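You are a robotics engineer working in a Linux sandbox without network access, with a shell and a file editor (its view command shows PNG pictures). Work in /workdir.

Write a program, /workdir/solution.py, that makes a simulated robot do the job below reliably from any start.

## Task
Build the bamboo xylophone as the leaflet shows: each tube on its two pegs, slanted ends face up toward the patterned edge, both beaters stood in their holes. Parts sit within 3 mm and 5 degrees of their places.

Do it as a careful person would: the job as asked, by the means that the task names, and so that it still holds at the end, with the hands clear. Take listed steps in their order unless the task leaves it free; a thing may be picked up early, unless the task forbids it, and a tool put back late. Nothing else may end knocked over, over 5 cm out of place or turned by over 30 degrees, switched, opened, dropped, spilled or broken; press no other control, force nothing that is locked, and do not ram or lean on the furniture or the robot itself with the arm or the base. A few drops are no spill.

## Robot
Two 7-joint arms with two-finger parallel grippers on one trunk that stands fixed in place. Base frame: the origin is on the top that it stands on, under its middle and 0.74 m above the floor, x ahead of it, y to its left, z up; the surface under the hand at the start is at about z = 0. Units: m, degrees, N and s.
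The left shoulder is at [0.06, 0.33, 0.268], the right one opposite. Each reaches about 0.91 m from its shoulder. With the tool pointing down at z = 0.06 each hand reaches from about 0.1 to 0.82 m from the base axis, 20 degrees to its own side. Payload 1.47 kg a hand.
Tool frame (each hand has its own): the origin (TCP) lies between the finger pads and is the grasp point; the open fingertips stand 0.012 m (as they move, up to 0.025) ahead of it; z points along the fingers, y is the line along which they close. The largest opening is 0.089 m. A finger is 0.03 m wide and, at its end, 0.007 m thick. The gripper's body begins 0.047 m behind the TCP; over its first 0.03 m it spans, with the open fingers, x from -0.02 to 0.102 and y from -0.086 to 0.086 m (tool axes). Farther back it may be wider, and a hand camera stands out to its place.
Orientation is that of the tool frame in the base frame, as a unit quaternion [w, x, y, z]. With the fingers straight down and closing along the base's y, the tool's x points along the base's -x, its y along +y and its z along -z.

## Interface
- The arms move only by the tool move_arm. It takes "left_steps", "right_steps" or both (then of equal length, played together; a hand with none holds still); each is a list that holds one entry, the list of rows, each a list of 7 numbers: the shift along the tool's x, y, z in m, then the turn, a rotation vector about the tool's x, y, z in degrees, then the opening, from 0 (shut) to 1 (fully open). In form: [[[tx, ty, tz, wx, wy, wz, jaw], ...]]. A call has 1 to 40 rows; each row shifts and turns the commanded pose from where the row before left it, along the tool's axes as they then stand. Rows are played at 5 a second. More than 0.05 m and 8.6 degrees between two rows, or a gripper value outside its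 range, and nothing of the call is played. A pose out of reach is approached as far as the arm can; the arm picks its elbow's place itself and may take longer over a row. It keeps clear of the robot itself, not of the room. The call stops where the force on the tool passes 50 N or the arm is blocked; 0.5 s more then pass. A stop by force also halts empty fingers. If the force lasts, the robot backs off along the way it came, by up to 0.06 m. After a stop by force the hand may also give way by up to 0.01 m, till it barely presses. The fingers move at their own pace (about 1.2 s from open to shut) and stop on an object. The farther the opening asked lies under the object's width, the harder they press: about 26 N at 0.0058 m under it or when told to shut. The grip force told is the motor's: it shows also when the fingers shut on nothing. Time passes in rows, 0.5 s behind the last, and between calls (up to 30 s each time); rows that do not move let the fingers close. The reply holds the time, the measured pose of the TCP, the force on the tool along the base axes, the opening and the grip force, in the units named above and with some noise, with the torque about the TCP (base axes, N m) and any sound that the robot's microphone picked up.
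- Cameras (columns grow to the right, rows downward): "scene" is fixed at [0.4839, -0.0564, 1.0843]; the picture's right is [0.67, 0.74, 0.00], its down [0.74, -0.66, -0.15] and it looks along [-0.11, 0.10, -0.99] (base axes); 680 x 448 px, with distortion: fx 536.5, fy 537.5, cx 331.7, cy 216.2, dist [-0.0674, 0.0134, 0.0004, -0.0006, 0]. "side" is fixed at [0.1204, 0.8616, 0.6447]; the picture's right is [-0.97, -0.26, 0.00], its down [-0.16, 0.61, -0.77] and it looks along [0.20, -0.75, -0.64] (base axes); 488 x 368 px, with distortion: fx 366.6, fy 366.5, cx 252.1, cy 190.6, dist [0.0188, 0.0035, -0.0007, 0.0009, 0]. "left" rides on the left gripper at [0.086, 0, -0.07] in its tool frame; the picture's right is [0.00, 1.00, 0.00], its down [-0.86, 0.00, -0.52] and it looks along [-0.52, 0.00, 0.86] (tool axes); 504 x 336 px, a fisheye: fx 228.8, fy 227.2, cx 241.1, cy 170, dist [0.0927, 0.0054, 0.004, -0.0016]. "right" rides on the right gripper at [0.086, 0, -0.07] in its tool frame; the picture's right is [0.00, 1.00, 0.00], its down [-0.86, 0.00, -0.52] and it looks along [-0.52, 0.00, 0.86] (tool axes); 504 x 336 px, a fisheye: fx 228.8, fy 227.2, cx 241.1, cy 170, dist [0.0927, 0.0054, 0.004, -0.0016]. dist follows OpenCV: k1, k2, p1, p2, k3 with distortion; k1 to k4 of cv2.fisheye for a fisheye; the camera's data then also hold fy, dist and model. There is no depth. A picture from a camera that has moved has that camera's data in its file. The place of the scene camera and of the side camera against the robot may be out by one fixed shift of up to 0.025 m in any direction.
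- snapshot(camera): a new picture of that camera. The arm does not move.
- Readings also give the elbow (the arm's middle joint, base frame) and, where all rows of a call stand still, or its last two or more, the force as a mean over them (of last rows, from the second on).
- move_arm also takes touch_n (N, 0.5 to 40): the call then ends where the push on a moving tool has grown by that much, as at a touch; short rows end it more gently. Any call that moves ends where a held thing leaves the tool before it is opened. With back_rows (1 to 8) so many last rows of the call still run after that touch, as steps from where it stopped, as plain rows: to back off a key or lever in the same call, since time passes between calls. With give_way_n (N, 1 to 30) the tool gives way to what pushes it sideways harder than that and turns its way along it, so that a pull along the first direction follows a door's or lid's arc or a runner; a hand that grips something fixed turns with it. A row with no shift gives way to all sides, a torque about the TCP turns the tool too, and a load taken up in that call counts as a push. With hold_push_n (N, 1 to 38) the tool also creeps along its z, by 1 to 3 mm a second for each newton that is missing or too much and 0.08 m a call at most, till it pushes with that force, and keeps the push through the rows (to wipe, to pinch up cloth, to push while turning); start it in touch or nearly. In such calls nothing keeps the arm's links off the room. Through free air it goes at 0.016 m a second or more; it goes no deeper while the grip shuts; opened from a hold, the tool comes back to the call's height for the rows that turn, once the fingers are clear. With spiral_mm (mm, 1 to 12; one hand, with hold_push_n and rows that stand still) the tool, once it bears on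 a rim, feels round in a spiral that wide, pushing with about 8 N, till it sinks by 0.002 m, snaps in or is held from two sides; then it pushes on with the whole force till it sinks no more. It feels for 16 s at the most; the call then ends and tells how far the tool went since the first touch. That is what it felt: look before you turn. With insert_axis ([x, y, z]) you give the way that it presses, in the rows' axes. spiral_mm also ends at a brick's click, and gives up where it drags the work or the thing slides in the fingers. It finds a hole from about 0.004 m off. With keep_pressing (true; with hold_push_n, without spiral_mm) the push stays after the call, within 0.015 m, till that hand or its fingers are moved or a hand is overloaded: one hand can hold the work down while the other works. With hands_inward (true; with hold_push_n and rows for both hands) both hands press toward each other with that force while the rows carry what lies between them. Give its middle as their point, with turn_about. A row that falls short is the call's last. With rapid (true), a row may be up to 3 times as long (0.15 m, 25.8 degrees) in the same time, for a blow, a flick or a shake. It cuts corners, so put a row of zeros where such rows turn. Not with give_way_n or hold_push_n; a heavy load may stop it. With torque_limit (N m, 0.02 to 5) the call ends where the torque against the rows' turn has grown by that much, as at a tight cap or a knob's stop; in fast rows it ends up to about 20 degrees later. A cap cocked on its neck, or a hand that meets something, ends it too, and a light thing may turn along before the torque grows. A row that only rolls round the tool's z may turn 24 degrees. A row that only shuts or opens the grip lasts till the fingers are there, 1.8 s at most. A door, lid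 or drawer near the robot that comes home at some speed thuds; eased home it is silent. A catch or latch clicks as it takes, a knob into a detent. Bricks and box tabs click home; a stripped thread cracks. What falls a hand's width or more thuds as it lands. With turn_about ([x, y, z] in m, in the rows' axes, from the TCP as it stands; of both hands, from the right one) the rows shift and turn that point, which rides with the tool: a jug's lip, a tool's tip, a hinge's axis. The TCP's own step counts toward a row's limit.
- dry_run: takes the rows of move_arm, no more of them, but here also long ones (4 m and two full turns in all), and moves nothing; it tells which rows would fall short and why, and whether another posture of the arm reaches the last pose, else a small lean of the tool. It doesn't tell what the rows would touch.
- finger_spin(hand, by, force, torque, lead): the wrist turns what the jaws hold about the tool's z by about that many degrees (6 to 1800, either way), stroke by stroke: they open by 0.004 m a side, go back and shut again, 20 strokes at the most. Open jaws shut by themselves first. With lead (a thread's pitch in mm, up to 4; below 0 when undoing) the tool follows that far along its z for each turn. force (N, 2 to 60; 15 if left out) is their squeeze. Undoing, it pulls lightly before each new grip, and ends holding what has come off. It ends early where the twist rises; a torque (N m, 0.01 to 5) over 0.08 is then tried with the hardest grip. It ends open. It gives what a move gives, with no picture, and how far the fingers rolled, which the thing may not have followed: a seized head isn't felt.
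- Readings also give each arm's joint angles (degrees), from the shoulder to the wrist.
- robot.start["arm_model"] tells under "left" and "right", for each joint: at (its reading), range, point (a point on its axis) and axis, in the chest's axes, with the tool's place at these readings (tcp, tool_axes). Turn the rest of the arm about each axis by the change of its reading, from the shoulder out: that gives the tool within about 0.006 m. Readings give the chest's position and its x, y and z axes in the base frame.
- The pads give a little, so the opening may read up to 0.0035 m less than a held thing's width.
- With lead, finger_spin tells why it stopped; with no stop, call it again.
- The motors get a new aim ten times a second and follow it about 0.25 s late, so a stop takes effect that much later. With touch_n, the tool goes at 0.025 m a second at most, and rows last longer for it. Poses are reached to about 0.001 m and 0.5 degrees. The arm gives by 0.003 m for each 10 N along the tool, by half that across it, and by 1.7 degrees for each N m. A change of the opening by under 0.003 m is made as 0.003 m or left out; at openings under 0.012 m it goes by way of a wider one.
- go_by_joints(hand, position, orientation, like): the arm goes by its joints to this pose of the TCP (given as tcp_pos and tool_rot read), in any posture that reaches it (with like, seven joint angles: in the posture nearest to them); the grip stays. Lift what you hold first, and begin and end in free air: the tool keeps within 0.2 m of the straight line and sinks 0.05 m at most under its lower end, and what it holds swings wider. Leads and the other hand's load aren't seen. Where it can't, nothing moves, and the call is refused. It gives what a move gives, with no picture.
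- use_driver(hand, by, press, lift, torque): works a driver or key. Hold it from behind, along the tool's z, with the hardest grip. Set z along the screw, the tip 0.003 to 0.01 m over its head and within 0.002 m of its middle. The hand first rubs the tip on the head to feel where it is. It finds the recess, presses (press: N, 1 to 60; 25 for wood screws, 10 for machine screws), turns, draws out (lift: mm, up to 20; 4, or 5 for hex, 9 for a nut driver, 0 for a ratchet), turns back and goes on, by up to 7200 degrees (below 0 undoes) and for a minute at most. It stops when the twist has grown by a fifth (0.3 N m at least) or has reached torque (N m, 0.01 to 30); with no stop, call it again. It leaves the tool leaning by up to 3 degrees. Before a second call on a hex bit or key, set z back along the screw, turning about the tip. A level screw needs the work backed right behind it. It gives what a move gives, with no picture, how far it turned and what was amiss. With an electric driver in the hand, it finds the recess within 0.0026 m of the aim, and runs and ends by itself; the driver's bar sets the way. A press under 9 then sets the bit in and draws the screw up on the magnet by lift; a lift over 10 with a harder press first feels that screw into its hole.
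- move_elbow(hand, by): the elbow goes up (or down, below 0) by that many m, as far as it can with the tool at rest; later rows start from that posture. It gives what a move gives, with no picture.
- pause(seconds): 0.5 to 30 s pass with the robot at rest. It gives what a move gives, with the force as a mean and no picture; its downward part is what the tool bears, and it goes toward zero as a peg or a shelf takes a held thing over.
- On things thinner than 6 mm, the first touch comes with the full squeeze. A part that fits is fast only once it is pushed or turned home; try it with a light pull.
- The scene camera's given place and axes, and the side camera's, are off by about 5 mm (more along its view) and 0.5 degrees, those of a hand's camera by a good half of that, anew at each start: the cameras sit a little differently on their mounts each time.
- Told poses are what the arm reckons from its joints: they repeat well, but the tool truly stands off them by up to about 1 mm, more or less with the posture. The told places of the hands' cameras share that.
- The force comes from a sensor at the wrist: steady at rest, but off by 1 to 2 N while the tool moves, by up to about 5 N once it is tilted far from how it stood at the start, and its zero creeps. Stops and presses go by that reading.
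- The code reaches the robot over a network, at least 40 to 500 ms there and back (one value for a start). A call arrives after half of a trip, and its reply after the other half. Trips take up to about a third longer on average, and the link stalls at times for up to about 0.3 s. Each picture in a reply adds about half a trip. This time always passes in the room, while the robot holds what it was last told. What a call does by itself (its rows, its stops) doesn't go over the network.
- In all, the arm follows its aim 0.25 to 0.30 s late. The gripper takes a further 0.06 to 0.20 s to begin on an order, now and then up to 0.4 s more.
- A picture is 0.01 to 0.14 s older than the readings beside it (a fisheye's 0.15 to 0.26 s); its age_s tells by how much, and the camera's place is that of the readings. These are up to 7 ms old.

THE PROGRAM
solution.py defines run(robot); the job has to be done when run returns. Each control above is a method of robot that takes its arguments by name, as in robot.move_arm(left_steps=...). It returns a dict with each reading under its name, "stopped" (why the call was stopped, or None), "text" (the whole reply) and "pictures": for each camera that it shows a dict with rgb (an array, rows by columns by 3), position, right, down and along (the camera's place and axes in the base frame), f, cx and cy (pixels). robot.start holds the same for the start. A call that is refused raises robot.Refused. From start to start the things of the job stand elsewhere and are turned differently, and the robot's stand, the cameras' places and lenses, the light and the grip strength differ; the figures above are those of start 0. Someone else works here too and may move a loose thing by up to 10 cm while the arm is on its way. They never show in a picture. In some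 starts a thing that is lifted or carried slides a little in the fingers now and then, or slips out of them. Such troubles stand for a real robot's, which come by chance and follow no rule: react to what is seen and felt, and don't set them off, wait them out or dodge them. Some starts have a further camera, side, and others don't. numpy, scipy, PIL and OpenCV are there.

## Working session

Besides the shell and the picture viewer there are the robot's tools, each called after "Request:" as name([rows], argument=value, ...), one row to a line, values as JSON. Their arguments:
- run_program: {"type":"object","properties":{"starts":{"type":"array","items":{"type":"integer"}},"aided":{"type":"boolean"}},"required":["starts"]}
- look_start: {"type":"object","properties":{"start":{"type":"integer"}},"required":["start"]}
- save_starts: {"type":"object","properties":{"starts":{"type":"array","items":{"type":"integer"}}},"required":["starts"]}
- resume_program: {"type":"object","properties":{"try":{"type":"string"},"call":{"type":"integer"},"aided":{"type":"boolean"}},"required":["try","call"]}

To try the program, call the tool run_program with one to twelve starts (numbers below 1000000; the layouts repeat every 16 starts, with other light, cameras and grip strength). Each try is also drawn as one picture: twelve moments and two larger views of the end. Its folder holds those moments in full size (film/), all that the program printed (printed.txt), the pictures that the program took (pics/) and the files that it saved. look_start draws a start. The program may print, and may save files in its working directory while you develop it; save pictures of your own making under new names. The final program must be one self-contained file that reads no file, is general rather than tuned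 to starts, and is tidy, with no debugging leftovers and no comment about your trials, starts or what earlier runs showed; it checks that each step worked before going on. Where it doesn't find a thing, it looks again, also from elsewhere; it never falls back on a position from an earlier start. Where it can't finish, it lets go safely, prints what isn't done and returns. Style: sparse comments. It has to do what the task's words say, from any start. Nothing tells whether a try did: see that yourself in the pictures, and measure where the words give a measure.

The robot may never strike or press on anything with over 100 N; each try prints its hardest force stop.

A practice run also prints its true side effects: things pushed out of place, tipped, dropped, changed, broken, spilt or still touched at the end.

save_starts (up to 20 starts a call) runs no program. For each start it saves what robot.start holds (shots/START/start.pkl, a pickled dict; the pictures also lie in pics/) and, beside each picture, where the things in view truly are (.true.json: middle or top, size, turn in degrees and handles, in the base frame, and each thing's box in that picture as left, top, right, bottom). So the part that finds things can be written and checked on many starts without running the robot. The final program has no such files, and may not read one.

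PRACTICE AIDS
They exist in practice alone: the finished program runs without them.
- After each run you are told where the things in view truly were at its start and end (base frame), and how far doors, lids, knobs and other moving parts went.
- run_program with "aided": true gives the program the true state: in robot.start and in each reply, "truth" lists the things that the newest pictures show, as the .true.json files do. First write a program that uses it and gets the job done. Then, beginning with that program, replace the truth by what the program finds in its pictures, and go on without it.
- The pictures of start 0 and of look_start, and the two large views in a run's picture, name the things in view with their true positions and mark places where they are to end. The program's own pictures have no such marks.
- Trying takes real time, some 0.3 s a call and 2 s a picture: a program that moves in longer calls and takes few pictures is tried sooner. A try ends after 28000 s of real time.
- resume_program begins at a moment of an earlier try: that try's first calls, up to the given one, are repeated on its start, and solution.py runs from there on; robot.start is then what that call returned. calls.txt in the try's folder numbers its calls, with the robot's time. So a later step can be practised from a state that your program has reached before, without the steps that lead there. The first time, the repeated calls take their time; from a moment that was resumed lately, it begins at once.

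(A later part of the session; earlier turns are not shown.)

```bash
cd /workdir && ls && wc -l p*.py && cat mk.sh sab.sh lg.sh && cat p1_geom.py
```

```text
b1.py
b2.py
b3.py
b4.py
bak
c1.py
cg.sh
devlib.py
dv.py
e1.py
e10.py
e11.py
e12.py
e13.py
e14.py
e15.py
e16.py
e17.py
e18.py
e19.py
e2.py
e20.py
e21.py
e22.py
e23.py
e24.py
e25.py
e26.py
e27.py
e28.py
e29.py
e3.py
e30.py
e31.py
e32.py
e33.py
e4.py
e40.py
e41.py
e42.py
e43.py
e5.py
e6.py
e7.py
e8.py
e9.py
ed.py
fit0.py
fix5r.npy
fix5r2.npy
geo.py
hs.py
hv.py
kin.py
l1.py
lay.py
lg.sh
mk.sh
mkstate.py
p1_geom.py
p2_vision.py
p3_motion.py
p4_job.py
p4_old.py
p5_dev.py
pics
pt.py
pv.py
roll.pkl
rs.py
runs
sab.py
sab.sh
shots
sm.py
solution.py
start0
sv.py
t1.py
t10.py
t2.py
t3.py
t4.py
t5.py
t6.py
t7.py
t8.py
t9.py
truth.py
v
zm.py
   280 p1_geom.py
   386 p2_vision.py
   267 p3_motion.py
   733 p4_job.py
   434 p4_old.py
    72 p5_dev.py
    43 pt.py
     9 pv.py
  2224 total
#!/bin/bash
# mk.sh: dev build; mk.sh final: clean build
cd /workdir
if [ "$1" = final ]; then cat p1_geom.py p2_vision.py p3_motion.py p4_job.py | grep -v '#D$' > solution.py
else cat p1_geom.py p2_vision.py p3_motion.py p4_job.py p5_dev.py > solution.py; fi
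python3 -c "import ast;ast.parse(open('solution.py').read())"
#!/bin/bash
# sab.sh SEED Ptrestle Ptube Pbeater : dev build with forced drops
cd /workdir; ./mk.sh; echo "SEED, P = $1, ($2, $3, $4)" >> solution.py; cat sab.py >> solution.py
#!/bin/bash
# lg.sh RUN FROMPATTERN N : compact log
awk "/$2/{f=1} f" runs/$1/dev.txt | sed -E 's/(   \[pic [0-9]+ c[0-9]+ t=[0-9]+\]){2,}(   \[pic)/\2/; s/ +/ /g' | grep -Ev "^ check .* \[0\.[5-9]|^ base stand|plan False.*XX" | cut -c1-${4:-190} | head -${3:-60}
"""Builds the bamboo xylophone: two trestles, eight tubes and two beaters, guided by the hand cameras."""
from contextlib import suppress
from copy import copy
from itertools import islice, product

import cv2
import numpy as np
from numpy.linalg import inv, norm
from scipy.spatial import cKDTree
from scipy.spatial.transform import Rotation

# Lengths are in m and angles in degrees; a pose is a 4 x 4 matrix.
X, Y, Z = np.eye(3)
TABLE = np.array([[-0.05, -0.9], [0.75, 0.9]])
RANDOM = np.random.default_rng(0)


def unit(v):
    return v / np.maximum(norm(v, axis=-1, keepdims=True), 1e-12)


def dot(a, b):
    return (a * b).sum(-1)


def shift(vector):
    pose = np.zeros(np.shape(vector)[:-1] + (4, 4)) + np.eye(4)
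    pose[..., :3, 3] = vector
    return pose


def turn(vector):
    pose = np.zeros(np.shape(vector)[:-1] + (4, 4)) + np.eye(4)
    pose[..., :3, :3] = Rotation.from_rotvec(vector, degrees=True).as_matrix()
    return pose


def frame(origin, x, z):
    z = unit(z)
    y = unit(np.cross(z, x))
    pose = shift(origin)
    pose[:3, :3] = np.c_[np.cross(y, z), y, z]
    return pose


def apply(pose, points):
    return np.asarray(points) @ pose[:3, :3].T + pose[:3, 3]


def rotvec(pose):
    return Rotation.from_matrix(pose[:3, :3]).as_rotvec(degrees=True)


def heading(pose):
    """The turn about the vertical, read from the x axis or, if that stands upright, from the y axis."""
    if abs(pose[2, 0]) < 0.9:
        return np.degrees(np.arctan2(pose[1, 0], pose[0, 0]))
    return np.degrees(np.arctan2(-pose[0, 1], pose[1, 1]))


def tilt(pose):
    return np.degrees(np.arccos(np.clip(pose[2, 2], -1, 1)))


def wrap(angle):
    return (angle + 180) % 360 - 180


def gap(a, b):
    return norm(a[:3, 3] - b[:3, 3]), norm(rotvec(inv(a) @ b))


def grid(*axes):
    return np.stack(np.meshgrid(*axes, indexing='ij'), -1).reshape(-1, len(axes)).astype(float)


def between(a, b, step):
    count = max(int(np.ceil(norm(np.subtract(b, a)) / step)), 1)
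    return np.array(a) + (np.arange(count)[:, None] + 0.5) / count * np.subtract(b, a)


def downward(position, yaw, pitch=0):
    """A tool pose with the fingers down and the camera on the side that yaw points away from."""
    return shift(position) @ turn(Z * yaw) @ turn(Y * (180 - pitch))


# ---------------------------------------------------------------- the parts

# Against the table's grey: log brightness, log red / green, log green / blue, and their spreads.
COLOURS = {
    'pink': (0.24, 0.34, -0.21, 0.35, 0.13, 0.11), 'purple': (-0.30, 0.34, -0.69, 0.4, 0.14, 0.17),
    'blue': (-0.34, -0.42, -0.58, 0.4, 0.16, 0.16), 'teal': (-0.32, -0.76, -0.08, 0.4, 0.22, 0.12),
    'green': (-0.39, -0.57, 0.43, 0.4, 0.18, 0.16), 'yellow': (0.09, 0.09, 0.80, 0.35, 0.11, 0.17),
    'orange': (-0.21, 0.48, 0.56, 0.35, 0.11, 0.14), 'red': (-0.50, 0.97, 0.03, 0.4, 0.2, 0.12),
    'bamboo': (0.05, 0.10, 0.27, 0.28, 0.08, 0.09), 'rail': (-0.65, 0.24, 0.21, 0.3, 0.1, 0.1),
    'board': (-0.62, 0.28, -0.01, 0.28, 0.16, 0.07), 'dark': (-1.25, 0.04, 0.05, 0.35, 0.1, 0.12),
    'grey': (-0.05, 0.0, 0.0, 0.35, 0.06, 0.06), 'hole': (-1.7, 0.1, 0.15, 0.55, 0.5, 0.5)}
NAMES = list(COLOURS)
PALETTE = np.array(list(COLOURS.values()))

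TUBE_RADIUS, BORE = 0.009, 0.0065
SLANT, SLANT_START = 1.2, -0.0065
BOARD_TOP = 0.018
LEG_HOLES = [[(-0.06955, side * 0.03135), (0.06955, side * 0.04778)] for side in (1, -1)]
BEATER_HOLES = [(-0.127, 0.025), (-0.127, -0.025)]
STAND_TRESTLES, STAND_BEATERS = ([(x, 0.024), (x, -0.024)] for x in (0.0135, -0.1115))
PEG_X = (np.arange(8) - 3.5) * 0.0282
PEG_TIP = 0.0775 + 0.008 * np.arange(8)
CUSHION = 0.0569 + 0.008 * np.arange(8)
RAIL = 0.0768
TRESTLE_FOOT = 0.006
BEATER_FOOT, BEATER_HEAD = 0.004, 0.1131
LEAFLET_TOP = np.array([0, 0.054, 0.263])


class Shape:
    """A part's model: outlines to fit, coloured spots to search for, and balls to keep clear of."""

    def __init__(self, centre, colour=None, spine=X):
        self.centre, self.colour, self.spine = centre, colour, unit(spine)
        self.rods, self.marks, self.spots, self.balls = np.zeros((0, 8)), np.zeros((0, 17)), np.zeros((0, 5)), np.zeros((0, 4))

    def add(self, table, *columns):
        count = len(columns[0])
        columns = [np.broadcast_to(c, (count, 3) if np.ndim(c) else (count, 1)) for c in columns]
        setattr(self, table, np.vstack([getattr(self, table), np.hstack(columns)]))

    def spot(self, points, colour, weight):
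        self.add('spots', np.reshape(points, (-1, 3)), NAMES.index(colour), weight / (np.size(points) / 3))

    def mark(self, points, along, out, colour, face, other=0 * Z, group=0):
        """An edge with the colour inside it. It shows where just one of its two faces does."""
        self.add('marks', points, along, out, face, other, NAMES.index(colour), group)

    def rod(self, a, b, radius, colour):
        self.add('rods', [a], b, radius, NAMES.index(colour))
        self.add('balls', between(a, b, max(radius, 0.006)), radius)

    def rim(self, centre, axis, radius, colour, kind, count=16, group=0):
        angle = (np.arange(count)[:, None] + 0.5) * 2 * np.pi / count
        side = unit(np.cross(axis, Y))
        radial = np.cos(angle) * side + np.sin(angle) * np.cross(axis, side)
        out, face, other = {'hole': (radial, axis, 0 * Z), 'paint': (axis, radial, 0 * Z),
                            'end': (axis + radial, axis, radial)}[kind]
        self.mark(centre + radius * radial, np.cross(axis, radial), out, colour, face, other, group)

    def slab(self, half_x, half_y, colour):
        for out, along, far, half in ((X, Y, half_x, half_y), (Y, X, half_y, half_x)):
            for side in (1, -1):
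                middle = side * far * out + BOARD_TOP * Z
                edge = between(middle - (half - 0.005) * along, middle + (half - 0.005) * along, 0.008)
                self.mark(edge, along, side * out, colour, Z, side * out)
                self.spot(edge[::3] - side * 0.007 * out, colour, 0.15)
                self.spot(edge[::3] + side * 0.022 * out, colour, -0.2)
        self.spot(grid(np.linspace(-0.7, 0.7, 5) * half_x, [-half_y / 2, 0, half_y / 2], [BOARD_TOP]), colour, 0.4)
        self.add('balls', grid(*[np.linspace(0.008 - h, h - 0.008, int(h / 0.007)) for h in (half_x, half_y)], [0.009]), 0.009)


def board_shape():
    shape = Shape(BOARD_TOP * Z, 'board')
    shape.slab(0.14, 0.075, 'board')
    for hole, radius in zip(LEG_HOLES[0] + LEG_HOLES[1] + BEATER_HOLES, [0.0046] * 4 + [0.0037] * 2):
        shape.rim(np.r_[hole, BOARD_TOP], Z, radius, 'hole', 'hole', group=1)
    return shape


def stand_shape():
    shape = Shape(BOARD_TOP * Z, 'bamboo')
    shape.slab(0.125, 0.0425, 'bamboo')
    return shape


def trestle_shape():
    """x runs from the low end to the high one; z = 0 is the table when the trestle is seated."""
    slope = X + Z * 8 / 28.2
    shape = Shape(RAIL * Z, 'rail', slope)
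    ends = RAIL * Z - 0.1078 * slope, RAIL * Z + 0.1078 * slope
    shape.rod(*ends, 0.0058, 'rail')
    for end, side in zip(ends, (-1, 1)):
        shape.rim(end, unit(side * slope), 0.0058, 'rail', 'end', 12)
    for x in (-0.07, 0.07):
        shape.rod((x, 0, BOARD_TOP + 0.004), RAIL * Z + x * slope - 0.008 * Z, 0.0063, 'rail')
        shape.add('balls', [(x, 0, TRESTLE_FOOT + 0.004), (x, 0, BOARD_TOP)], 0.004)
        shape.spot(between((x, 0, 0.025), RAIL * Z + x * slope, 0.02), 'rail', 0.05)
    for x, top, tip in zip(PEG_X, CUSHION, PEG_TIP):
        shape.rod((x, 0, top + 0.002), (x, 0, tip - 0.003), 0.002, 'bamboo')
        shape.rim(np.array([x, 0, top]), Z, 0.0053, 'dark', 'end', 16, group=1)
        shape.rim(np.array([x, 0, tip - 0.0008]), Z, 0.0008, 'bamboo', 'end', 12, group=2)
        shape.spot([x, 0, top - 0.002], 'dark', 0.03)
        shape.spot([x, 0, tip - 0.008], 'bamboo', 0.02)
    middle = between(*ends, 0.01)
    shape.spot(middle, 'rail', 0.7)
    shape.spot(np.vstack([middle[::2] + 0.014 * Y, middle[::2] - 0.014 * Y]), 'rail', -0.5)
    shape.spot([ends[0] - 0.012 * slope, ends[1] + 0.012 * slope], 'rail', -0.1)
    shape.feet = grid([-0.07, 0.07], [0], [TRESTLE_FOOT])
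    return shape


def head_shape():
    shape = Shape(BEATER_HEAD * Z, 'red', Z)
    shape.rod((BEATER_HEAD - 0.005) * Z, (BEATER_HEAD + 0.005) * Z, 0.0079, 'red')
    for side in (1, -1):
        shape.rim((BEATER_HEAD + side * 0.0058) * Z, side * Z, 0.0079, 'red', 'end', 24, group=1)
    return shape


def beater_shape():
    shape = head_shape()
    shape.rod((BEATER_FOOT + 0.003) * Z, (BEATER_HEAD - 0.006) * Z, 0.003, 'bamboo')
    shape.rim((BEATER_FOOT + 0.0018) * Z, -Z, 0.0027, 'bamboo', 'end', 12, group=2)
    shape.spot(grid([-0.003, 0.003], [-0.003, 0.003], [BEATER_HEAD]), 'red', 0.6)
    shape.spot(grid([-0.015, 0.015], [-0.015, 0.015], [BEATER_HEAD]), 'red', -1)
    stick = between(0.022 * Z, 0.1 * Z, 0.008)
    shape.spot(stick, 'bamboo', 0.6)
    shape.spot(stick[::2, None] + grid([-0.006, 0.006], [-0.006, 0.006], [0]), 'bamboo', -0.5)
    shape.feet = np.array([BEATER_FOOT * Z])
    return shape


def tube_shape(index):
    """x points to the slanted end and z to the side that its cut faces."""
    colour, r, band = NAMES[index], TUBE_RADIUS, 0.013
    shape = Shape(0 * Z, colour)
    half = 0.055 + 0.006 * index
    holes = np.array([X, -X]) * (0.0281 + 0.00328 * index)
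    shape.rod(-half * X, -band * X, r, 'bamboo')
    shape.rod(-band * X, band * X, r, colour)
    shape.rod(band * X, (half - 0.016) * X, r, 'bamboo')
    shape.add('balls', [(half - 0.008) * X], r)
    for side in (1, -1):
        shape.rim(side * band * X, side * X, r, colour, 'paint', 24)
    shape.rim(-half * X, -X, r, 'bamboo', 'end', 24, group=2)

    angle = (np.arange(16) + 0.5) * np.pi / 8
    c, s = np.cos(angle), np.sin(angle)
    for hole, side in product(holes, (1, -1)):
        z = side * np.sqrt(r ** 2 - (0.0026 * s) ** 2)
        shape.mark(hole + np.c_[0.0026 * c, 0.0026 * s, z], np.c_[-s, c, 0 * c], np.c_[c, s, 0 * c], 'hole', side * Z, group=1)

    angle = (np.arange(32) + 0.5) * np.pi / 16
    radial = np.c_[0 * angle, np.cos(angle), np.sin(angle)]
    cut = np.where(radial[:, 2:] * r > SLANT_START, unit(X + SLANT * Z), X)
    edge = r * radial + X * (half - SLANT * np.maximum(r * radial[:, 2:] - SLANT_START, 0))
    shape.mark(edge, np.cross(cut, radial), cut + radial, 'bamboo', cut, radial, group=2)
    cut, radial = cut[radial[:, 2] > 0.2], radial[radial[:, 2] > 0.2]
    edge = BORE * radial + X * (half - SLANT * (BORE * radial[:, 2:] - SLANT_START))
    shape.mark(edge, np.cross(cut, radial), radial - SLANT * X * radial[:, 2:], 'hole', cut, group=2)

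    body = np.vstack([between(side * 0.018 * X, side * (half - 0.012) * X, 0.012) for side in (1, -1)])
    shape.spot(grid([-0.009, 0, 0.009], [-0.005, 0.005], [0.003]), colour, 0.5)
    shape.spot(np.vstack([body + 0.005 * Y, body - 0.005 * Y]), 'bamboo', 0.5)
    shape.spot(grid([-0.019, 0.019], [0], [0.003]), colour, -0.3)
    shape.spot(grid([0], [-0.014, 0.014], [0]), colour, -0.3)
    shape.spot(np.vstack([body + 0.014 * Y, body - 0.014 * Y]), 'bamboo', -0.3)
    shape.feet = holes - r * Z
    return shape


def leaflet_shape():
    """A sheet that leans on two struts. It is only an obstacle."""
    shape = Shape(0 * Z)
    foot, top, half = -0.0965 * Y, LEAFLET_TOP, 0.21 * X
    for a, b in ((foot - half, foot + half), (top - half, top + half), (foot - half, top - half), (foot + half, top + half)):
        shape.mark(np.linspace(a, b, 16)[1:-1], unit(b - a), 0 * Z, 'grey', 0 * Z)
    for u, v in grid(np.linspace(-1, 1, 22), np.linspace(0, 1, 16)):
        shape.add('balls', [u * half + foot + v * (top - foot)], 0.017)
    for side, y, z in grid([-1, 1], np.arange(-0.08, 0.08, 0.02), np.arange(0, 0.19, 0.02)):
        if z <= min(1.75 * (y + 0.0965), 2.5 * (0.075 - y)):
            shape.add('balls', [(side * 0.125, y, z)], 0.017)
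    return shape


def combined(base, members):
    """One shape to search for, made of a base and the parts on it (pairs of shape and pose on the base)."""
    shape = Shape(base.centre, base.colour)
    shape.spots = np.vstack([base.spots] + [np.c_[apply(pose, s.spots[:, :3]), s.spots[:, 3:]] * (1, 1, 1, 1, 0.3) for s, pose in members])
    shape.spots[:, 4] /= 1 + 0.3 * len(members)
    return shape
```

```bash
cd /workdir && cat p2_vision.py
```

```text
# ---------------------------------------------------------------- seeing

def segment_gap(a, b, c, d):
    """Least distances between the segments a-b and c-d."""
    u, v, w = b - a, d - c, a - c
    uu, vv, uv, uw, vw = dot(u, u), dot(v, v), dot(u, v), dot(u, w), dot(v, w)
    s = np.clip((uv * vw - vv * uw) / np.maximum(uu * vv - uv ** 2, 1e-14), 0, 1)
    t = np.clip((uv * s + vw) / vv, 0, 1)
    s = np.clip((uv * t - uw) / uu, 0, 1)
    return norm(w + s[..., None] * u - t[..., None] * v, axis=-1)


def fingertip(opening):
    """How far the fingertips stand ahead of the TCP."""
    return np.interp(opening, [0, 0.018, 0.03, 0.05, 0.07, 0.089], [0.0244, 0.0253, 0.0248, 0.0227, 0.0185, 0.012])


def finger_boxes(opening):
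    """Fingers and their links in the tool frame, as rows of low and high corner."""
    inner, tip = opening / 2, fingertip(opening)
    boxes = np.array([[[-0.015, inner, tip - 0.009], [0.015, inner + 0.007, tip]],
                      [[-0.015, inner, tip - 0.041], [0.015, inner + 0.0135, tip - 0.009]],
                      [[-0.013, inner, tip - 0.055], [0.013, inner + 0.022, tip - 0.041]],
                      [[-0.013, 0.006, tip - 0.063], [0.013, inner + 0.036, tip - 0.055]],
                      [[-0.013, 0.006, -0.08], [0.013, min(inner + 0.052, 0.088), tip - 0.063]]])
    return np.vstack([boxes, np.sort(boxes * (1, -1, 1), axis=1)])


def tones(rgb):
    level = np.log((np.maximum(rgb, 0) + 0.08) / 1.08)
    return np.stack([level.mean(-1), level[..., 0] - level[..., 1], level[..., 1] - level[..., 2]], -1)


def misfit(tone, colour):
    return (((tone - PALETTE[colour, :3]) / PALETTE[colour, 3:]) ** 2).sum(-1)


class View:
    """One picture of a hand camera, white balanced on the table."""

    def __init__(self, picture, tool, opening, mount):
        self.lens = {key: np.array(picture[key], float) for key in ('f', 'fy', 'cx', 'cy', 'dist')}
        self.tool, self.opening = tool, opening
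        self.remount(mount)
        self.rgb = cv2.GaussianBlur(np.asarray(picture['rgb'], np.float32), (0, 0), 0.6)
        self.rgb /= self.white()
        self.odds = None

    def remount(self, mount):
        self.camera = self.tool @ mount
        self.eye = self.camera[:3, 3]

    def white(self):
        points = grid(np.arange(0.05, 0.5, 0.01), np.arange(-0.6, 0.6, 0.01), [0])
        seen = self.read(self.rgb, points[self.open_to(points)])
        if len(seen) < 50:
            seen = self.rgb[:200:4, ::4].reshape(-1, 3)
        tone = tones(seen / np.percentile(seen, 75))
        seen = seen[(norm(tone[:, 1:], axis=1) < 0.22) & (tone[:, 0] > -0.7)]
        for width in (0.2, 0.1):
            if len(seen) < 20:
                return np.median(self.rgb, (0, 1))
            white = np.median(seen, 0)
            seen = seen[norm(tones(seen / white) * (0.4, 1, 1), axis=1) < width]
        return white

    def project(self, points):
        x, y, z = np.moveaxis((points - self.eye) @ self.camera[:3, :3], -1, 0)
        r = np.hypot(x, y)
        angle = np.arctan2(r, z)
        scale = angle * np.polyval(np.r_[self.lens['dist'][::-1], 1], np.minimum(angle, 1.4) ** 2) / np.maximum(r, 1e-9)
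        return self.lens['f'] * scale * x + self.lens['cx'], self.lens['fy'] * scale * y + self.lens['cy']

    def read(self, image, points):
        u, v = self.project(points)
        u, v = np.clip(u, 0, image.shape[1] - 1.001), np.clip(v, 0, image.shape[0] - 1.001)
        i, j = v.astype(int), u.astype(int)
        a, b = (v - i)[..., None], (u - j)[..., None]
        return (image[i, j] * (1 - b) + image[i, j + 1] * b) * (1 - a) + (image[i + 1, j] * (1 - b) + image[i + 1, j + 1] * b) * a

    def open_to(self, points):
        """Which points lie in the picture and are not behind the fingers."""
        u, v = self.project(points)
        if not hasattr(self, 'mask'):
            self.mask = np.zeros(self.rgb.shape[:2], np.uint8)
            self.mask[4:-16, 4:-4] = 1
            rows, columns = np.indices(self.mask.shape)
            self.mask[np.hypot(columns - self.lens['cx'], rows - self.lens['cy']) > 1.15 * self.lens['f']] = 0
            for box in finger_boxes(self.opening):
                corners = grid(*box.T)
                edges = np.vstack([corners + t * (corners[k] - corners) for k in range(8) for t in (0, 0.25, 0.5)])
                hull = cv2.convexHull(np.int32(np.c_[self.project(apply(self.tool, edges))].round()))
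                cv2.fillConvexPoly(self.mask, hull, 0)
                cv2.polylines(self.mask, [hull], True, 0, 5)
        height, width = self.mask.shape
        return self.mask[np.clip(v, 0, height - 1).astype(int), np.clip(u, 0, width - 1).astype(int)] > 0

    def colours(self):
        """For each pixel, how likely each colour is."""
        if self.odds is None:
            tone = tones(self.rgb)
            odds = np.stack([np.exp(-0.5 * misfit(tone, k)) for k in range(NAMES.index('hole'))], -1)
            self.odds = np.float32(odds / (odds.sum(-1, keepdims=True) + 0.004))
        return self.odds

    def ignoring(self, rods):
        """A copy in which these rods have no colour."""
        view, kept = copy(self), np.ones(self.rgb.shape[:2], np.uint8)
        for rod in rods:
            for point in between(rod[:3], rod[3:6], 0.004):
                radius = (rod[6] + 0.002) * self.lens['f'] / norm(point - self.eye) + 1.5
                cv2.circle(kept, [int(round(value)) for value in self.project(point)], int(radius), 0, -1)
        view.odds = self.colours() * kept[..., None]
        return view

    def outline(self, shape, pose, others):
        """Points on the edges that a part shows, with the direction across each, its colour and its group."""
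        eye = apply(inv(pose), self.eye)
        point, along, out, face, other = np.split(shape.marks[:, :15], 5, axis=1)
        sight = unit(eye - point)
        shown = (dot(face, sight) > np.where(other.any(1), 0, 0.3)) != (dot(other, sight) > 0)
        rows = [np.c_[point, along, out, shape.marks[:, 15:]][shown]]
        for rod in shape.rods:
            axis, radius = unit(rod[3:6] - rod[:3]), rod[6]
            middle = between(rod[:3], rod[3:6], 0.004)
            across = eye - rod[:3] - dot(eye - rod[:3], axis) * axis
            if norm(across) > 0.2 * norm(eye - middle.mean(0)):
                lean = radius / norm(across)
                for side in (1, -1):
                    out = side * np.cross(axis, unit(across)) * np.sqrt(max(1 - lean ** 2, 0)) + lean * unit(across)
                    rows.append(np.c_[middle + radius * out, np.tile(np.r_[axis, out, rod[7], 0], (len(middle), 1))])
        rows = np.vstack(rows)
        point, along, out = apply(pose, rows[:, :3]), rows[:, 3:6] @ pose[:3, :3].T, rows[:, 6:9] @ pose[:3, :3].T
        sight = unit(self.eye - point)
        across = np.cross(along, sight)
        shown = self.open_to(point) & (norm(across, axis=1) > 0.3 * norm(along, axis=1))
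        for rods, skip, margin in ((placed_rods(shape, pose), 0.012, -0.0015), (others, 0, 0.001)):
            near = (point + skip * sight)[shown, None]
            shown[shown] = (segment_gap(near, self.eye, rods[:, :3], rods[:, 3:6]) > rods[:, 6] + margin).all(1)
        across = unit(across) * np.sign(dot(across, out))[:, None]
        return point[shown], across[shown], rows[shown, 9].astype(int), rows[shown, 10].astype(int)

    def edges(self, point, across, colour, reach):
        """How many pixels outward the edge of that colour lies from each point (NaN if there is none)."""
        pixel = norm(point - self.eye, axis=1) / self.lens['f']
        steps = np.arange(-reach - 2, reach + 2.1, 0.5)
        rgb = self.read(self.rgb, point[:, None] + steps[:, None] * (pixel[:, None] * across)[:, None])
        mix = rgb @ np.array([[0.1, 1, 0], [0.2, -1, 1], [0.05, 0, -1]])
        slope = norm(mix[:, 6:-2] - mix[:, 2:-6], axis=-1)
        wrong = np.sqrt(misfit(tones(rgb), colour[:, None]))
        inside, outside = np.minimum(wrong[:, :-8], wrong[:, 1:-7]), np.maximum(wrong[:, 8:], wrong[:, 7:-1])
        worth = np.sqrt(slope) * np.clip(outside - inside, 0, 1.5) / (1 + (inside / 2.5) ** 4) / (1 + (steps[4:-4] / reach) ** 2)
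        peak = (slope[:, 1:-1] >= slope[:, :-2]) & (slope[:, 1:-1] > slope[:, 2:]) & (slope[:, 1:-1] > 0.025)
        rows, best = np.arange(len(point)), np.argmax(worth[:, 1:-1] * peak, 1) + 1
        a, b, c = slope[rows, best - 1], slope[rows, best], slope[rows, best + 1]
        offset = steps[best + 4] + 0.25 * (a - c) / np.minimum(a - 2 * b + c, -1e-9)
        return np.where(peak[rows, best - 1] & (worth[rows, best] > 0.04), offset, np.nan), pixel


NO_RODS = np.zeros((0, 8))


def placed_rods(shape, pose):
    return np.c_[apply(pose, shape.rods[:, :3]), apply(pose, shape.rods[:, 3:6]), shape.rods[:, 6:]]


def solve(slopes, offsets, spreads, start, noise):
    """Robust least squares for a step; each unknown already lies `start` from where it is expected."""
    step = np.zeros(len(spreads))
    for width in (4, 2, 1, 0.6, 0.6):
        weight = 1 / (1 + ((offsets - slopes @ step) / width) ** 2) ** 2 / noise ** 2
        step = np.linalg.solve(slopes.T @ (slopes * weight[:, None]) + np.diag(1 / spreads ** 2),
                               slopes.T @ (weight * offsets) - start / spreads ** 2)
    return step, offsets - slopes @ step


def measure(view, shape, pose, others, reach, pivot):
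    """Edge offsets, how they change as the part moves about a pivot and with each colour's bias, and their groups."""
    point, across, colour, group = view.outline(shape, pose, others)
    offset, pixel = view.edges(point, across, colour, reach)
    local, across = apply(inv(pivot), point), across @ pivot[:3, :3]
    slopes = np.c_[across, np.radians(np.cross(local, across))] / pixel[:, None]
    return offset, slopes, np.eye(len(NAMES))[colour], group


def nudged(pose, pivot, step):
    return pose @ pivot @ shift(step[:3]) @ turn(step[3:6]) @ inv(pivot)


def fit(shape, pose, views, spreads, others=NO_RODS, members=(), pivot=None, reaches=(9, 5, 3, 2, 2)):
    """The pose at which a part's edges meet those in the pictures, and the share found of each group of edges.

    The spreads (mm and degrees) say how far off the given pose may be, in the axes of the pivot, a frame on the part.
    Members are shapes with their poses on the part.
    """
    pivot = shift(shape.centre) if pivot is None else pivot
    spreads = np.r_[np.array(spreads[:3]) / 1000, spreads[3:], [0.2] * len(NAMES)]
    moved, pieces = np.zeros(len(spreads)), [(shape, np.eye(4)), *members]
    for reach in reaches:
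        rods = [placed_rods(piece, pose @ place) for piece, place in pieces]
        data = [measure(view, piece, pose @ place, np.vstack([others] + rods[:k] + rods[k + 1:]), reach, pose @ pivot)
                for view in views for k, (piece, place) in enumerate(pieces)]
        offset, slopes, biases, group = map(np.concatenate, zip(*data))
        found = ~np.isnan(offset)
        step, rest = solve(np.c_[slopes, biases][found], offset[found], spreads, moved, max(0.5, 0.05 * found.sum() ** 0.5))
        moved[:6] += step[:6]
        pose = nudged(pose, pivot, step)
    found[found] = abs(rest) < 0.9
    return pose, np.array([found[group == g].sum() / ((group == g).sum() + 3) for g in range(3)])


def track(shape, starts, views, spreads, others=NO_RODS, pivot=None):
    """Fits a part from each start until it stays put. The first start wins unless another fits clearly better."""
    fits = []
    for pose in starts:
        for _ in range(5):
            last, (pose, found) = pose, fit(shape, pose, views, spreads, others, pivot=pivot)
            if abs(apply(pose - last, shape.balls[:, :3])).max() < 0.001:
                break
        fits.append((found[0] * (1 + found[2]) + found[1] + 0.15 * (not fits), pose, found))
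    return max(fits, key=lambda item: item[0])[1:]


def centres(shape, poses):
    return poses[..., :3, :3] @ shape.centre + poses[..., :3, 3]


def twists(shape, rolls):
    """Turns of a part about its long axis, as it lies and end for end."""
    flips = np.eye(4), turn(Y * 180)
    return [shift(shape.centre) @ flip @ turn(shape.spine * roll) @ shift(-shape.centre) for flip in flips for roll in rolls]


def odds_at(points, colours, views):
    """How likely it is that each row of points has these colours; near views count most."""
    total, count = np.zeros(points.shape[:2]), np.full(points.shape[:2], 1e-3)
    for view in views:
        near = view.open_to(points[:, ::5]).any(1)
        u, v = view.project(points[near])
        odds = view.colours()
        i, j = np.clip(v + 0.5, 0, odds.shape[0] - 1).astype(int), np.clip(u + 0.5, 0, odds.shape[1] - 1).astype(int)
        sure = view.mask[i, j] / dot(points[near] - view.eye, points[near] - view.eye) ** 2
        total[near] += sure * odds[i, j, colours]
        count[near] += sure
    return total / count


def likeness(shape, poses, views):
    """How well the colours in the pictures agree with the part at each of these poses."""
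    scores = [[]]
    for batch in np.array_split(poses, len(poses) // 4000 + 1):
        points = shape.spots[:, :3] @ batch[:, :3, :3].transpose(0, 2, 1) + batch[:, None, :3, 3]
        scores.append(odds_at(points, shape.spots[:, 3].astype(int), views) @ shape.spots[:, 4])
    return np.concatenate(scores)


def coloured_points(colour, views, heights, step):
    points = grid(*[np.arange(low, high, step) for low, high in TABLE.T], heights)
    return points[odds_at(points[:, None], NAMES.index(colour), views)[:, 0] > 0.25]


def best_places(shape, views, poses, spreads):
    """The three likeliest places near these poses, best first, with their scores."""
    scores, found = likeness(shape, poses, views), []
    while len(found) < 6 and scores.max(initial=0) > 0.1:
        pose = poses[np.argmax(scores)]
        scores[norm(centres(shape, poses) - centres(shape, pose), axis=1) < 0.025] = 0
        for size in (1, 1, 0.5, 0.5, 0.25, 0.25):
            steps, middle = RANDOM.normal(size=(250, 6)) * spreads * size, centres(shape, pose)
            trials = np.r_[[pose], shift(middle + steps[:, :3]) @ turn(steps[:, 3:]) @ shift(-middle) @ pose]
            if spreads[2]:
                trials = np.r_[trials, pose @ twists(shape, range(0, 360, 10))]
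            score = likeness(shape, trials, views)
            pose = trials[np.argmax(score)]
        found.append((score.max(), pose))
    return sorted(found, key=lambda item: -item[0])[:3]


def search_level(shape, views, height, step):
    """Searches for a part that lies level with its centre at a known height."""
    seeds = coloured_points(shape.colour, views, [height], step)
    poses = shift(seeds)[:, None] @ turn(grid([0], [0], range(0, 360, 10))) @ shift(-shape.centre)
    return best_places(shape, views, poses.reshape(-1, 4, 4), np.array([step, step, 0, 0, 0, 6]))


def search_fallen(shape, views, others, near, radius, count=60000):
    """Searches for a part in any attitude, most closely around a point. The others are the rods of the known parts."""
    views = [view.ignoring(others[others[:, 7] == NAMES.index(shape.colour)]) for view in views]
    seeds = coloured_points(shape.colour, views, np.arange(0.007, 0.15, 0.006), 0.006)
    if not len(seeds):
        return []
    weight = 1 / (1 + (norm((seeds - near)[:, :2], axis=1) / radius) ** 4)
    seeds = RANDOM.choice(seeds, count, p=weight / weight.sum())
    yaw, roll = RANDOM.uniform(-180, 180, (2, count, 1))
    pitch = RANDOM.normal(size=(count, 1)) * RANDOM.choice([3, 15, 60], (count, 1))
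    level = inv(frame(shape.centre, shape.spine, np.cross(shape.spine, Y)))
    poses = shift(seeds) @ turn(Z * yaw) @ turn(Y * pitch) @ turn(X * roll) @ level
    return best_places(shape, views, poses, np.array([0.004] * 3 + [4] * 3))


def calibrate(shape, pose, mount, groups):
    """How a hand camera truly sits on its mount, from views of one flat thing that lies on the table.

    The views of a group differ only in the wrist's roll, so they share the arm's own small error.
    """
    spreads = np.r_[0.01, 0.01, 0.0002, 0.03, 0.03, 5, [0.003] * 3, [0.4] * 3, [0.2] * len(NAMES),
                    np.tile([0.0006] * 3 + [0.1] * 3, len(groups))]
    moved, pivot = np.zeros(len(spreads)), shift(shape.centre)
    for reach in (9, 6, 4, 2, 2, 2):
        offsets, rows = [], []
        for k, group in enumerate(groups):
            seen = nudged(pose, pivot, moved[-6 * len(groups):][6 * k:])
            for view in group:
                view.remount(mount)
                offset, slopes, biases, _ = measure(view, shape, seen, NO_RODS, reach, seen @ pivot)
                relative = inv(view.camera) @ seen @ pivot
                push, twist = slopes[:, :3] @ relative[:3, :3].T, slopes[:, 3:] @ relative[:3, :3].T
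                offsets.append(offset)
                rows.append(np.c_[slopes, -push, -twist - np.radians(np.cross(relative[:3, 3], push)), biases,
                                  np.kron(np.eye(len(groups))[k], slopes)])
        offset, rows = np.concatenate(offsets), np.vstack(rows)
        found = ~np.isnan(offset)
        step, rest = solve(rows[found], offset[found], spreads, moved, 0.2)
        step[12:12 + len(NAMES)] = 0
        moved += step
        pose, mount = nudged(pose, pivot, step), mount @ shift(step[6:9]) @ turn(step[9:12])
    print('   groups', (moved[-6 * len(groups):].reshape(-1, 6) * ([1000] * 3 + [1] * 3))[-2:].ravel(), np.median(abs(rest)))  #D
    return mount, pose, (abs(rest) < 0.6).sum() / max(len(offset), 1)


def contrast(shape, poses, views):
    """How sharply the brightness changes across all four edges of a sheet at each of these poses."""
    rotations = poses[:, :3, :3].transpose(0, 2, 1)
    points, along = shape.marks[:, :3] @ rotations + poses[:, None, :3, 3], shape.marks[:, 3:6] @ rotations
    normal = unit(np.cross(along[:, :1], along[:, -1:]))
    total, count = np.zeros(points.shape[:2]), np.full(points.shape[:2], 0.2)
    for view in views:
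        level = np.log(view.rgb.mean(-1, keepdims=True) + 0.1)
        seen = view.open_to(points) & (abs(dot(normal, unit(points - view.eye))) > 0.1)
        point, sight = points[seen], points[seen] - view.eye
        step = 2 * norm(sight, axis=1, keepdims=True) / view.lens['f']
        across = step * unit(np.cross(along[seen], sight))
        ahead = np.cross(across, unit(sight))
        change = [abs(view.read(level, point + d) - view.read(level, point - d))[:, 0] for d in (across, ahead)]
        total[seen] += np.clip((change[0] - 2 * change[1]) / 0.1, 0, 1)
        count[seen] += 1
    return ((total / count).reshape(len(poses), 4, -1).mean(2) + 0.02).prod(1) ** 0.25


def find_leaflets(shape, views):
    """Each long straight line is tried as a leaflet's top edge."""
    poses, cell = [], 0.002
    for view in views:
        span = np.arange(-0.4, 0.4, cell)
        points = grid(span + view.eye[0], span + view.eye[1], [LEAFLET_TOP[2]])
        flat = np.clip(150 * view.read(view.rgb, points).mean(-1), 0, 255).reshape(len(span), -1)
        lines = cv2.createLineSegmentDetector().detect(np.uint8(flat.T))[0]
        for ends in [] if lines is None else lines.reshape(-1, 2, 2) * cell + span[0] + view.eye[:2]:
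            ends = np.c_[ends, [LEAFLET_TOP[2]] * 2]
            length = norm(ends[1] - ends[0])
            if 0.07 < length < 0.44 and view.open_to(ends.mean(0)):
                slides = np.arange(length / 2 - 0.22, 0.22 - length / 2, 0.008)
                for side in (1, -1):
                    pose = frame(ends.mean(0), side * (ends[1] - ends[0]), Z)
                    poses += [pose @ shift(slide * X - LEAFLET_TOP) for slide in slides]
    poses, found = np.reshape(poses, (-1, 4, 4)), []
    scores = contrast(shape, poses, views)
    for _ in range(12):
        if scores.max(initial=0) < 0.15:
            break
        pose = poses[np.argmax(scores)]
        scores[norm((poses - pose)[:, :2].reshape(-1, 8), axis=1) < 0.06] = 0
        for size in (2, 1, 1, 0.5):
            trials = np.array([pose @ shift(size * np.array([0.003 * x, 0.002 * y, 0])) @ turn(Z * size * 0.6 * yaw)
                               for x, y, yaw in product((0, 1, -1), repeat=3)])
            score = contrast(shape, trials, views)
            pose = trials[np.argmax(score)]
        found.append((score.max(), pose))
    leaflets = []
    for score, pose in sorted(found, key=lambda item: -item[0]):
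        print('   leaflet', round(score, 2), show(pose))  #D
        if score > 0.6 and all(norm(pose[:3, 3] - other[:3, 3]) > 0.42 for other in leaflets):
            leaflets.append(pose)
    return leaflets
```

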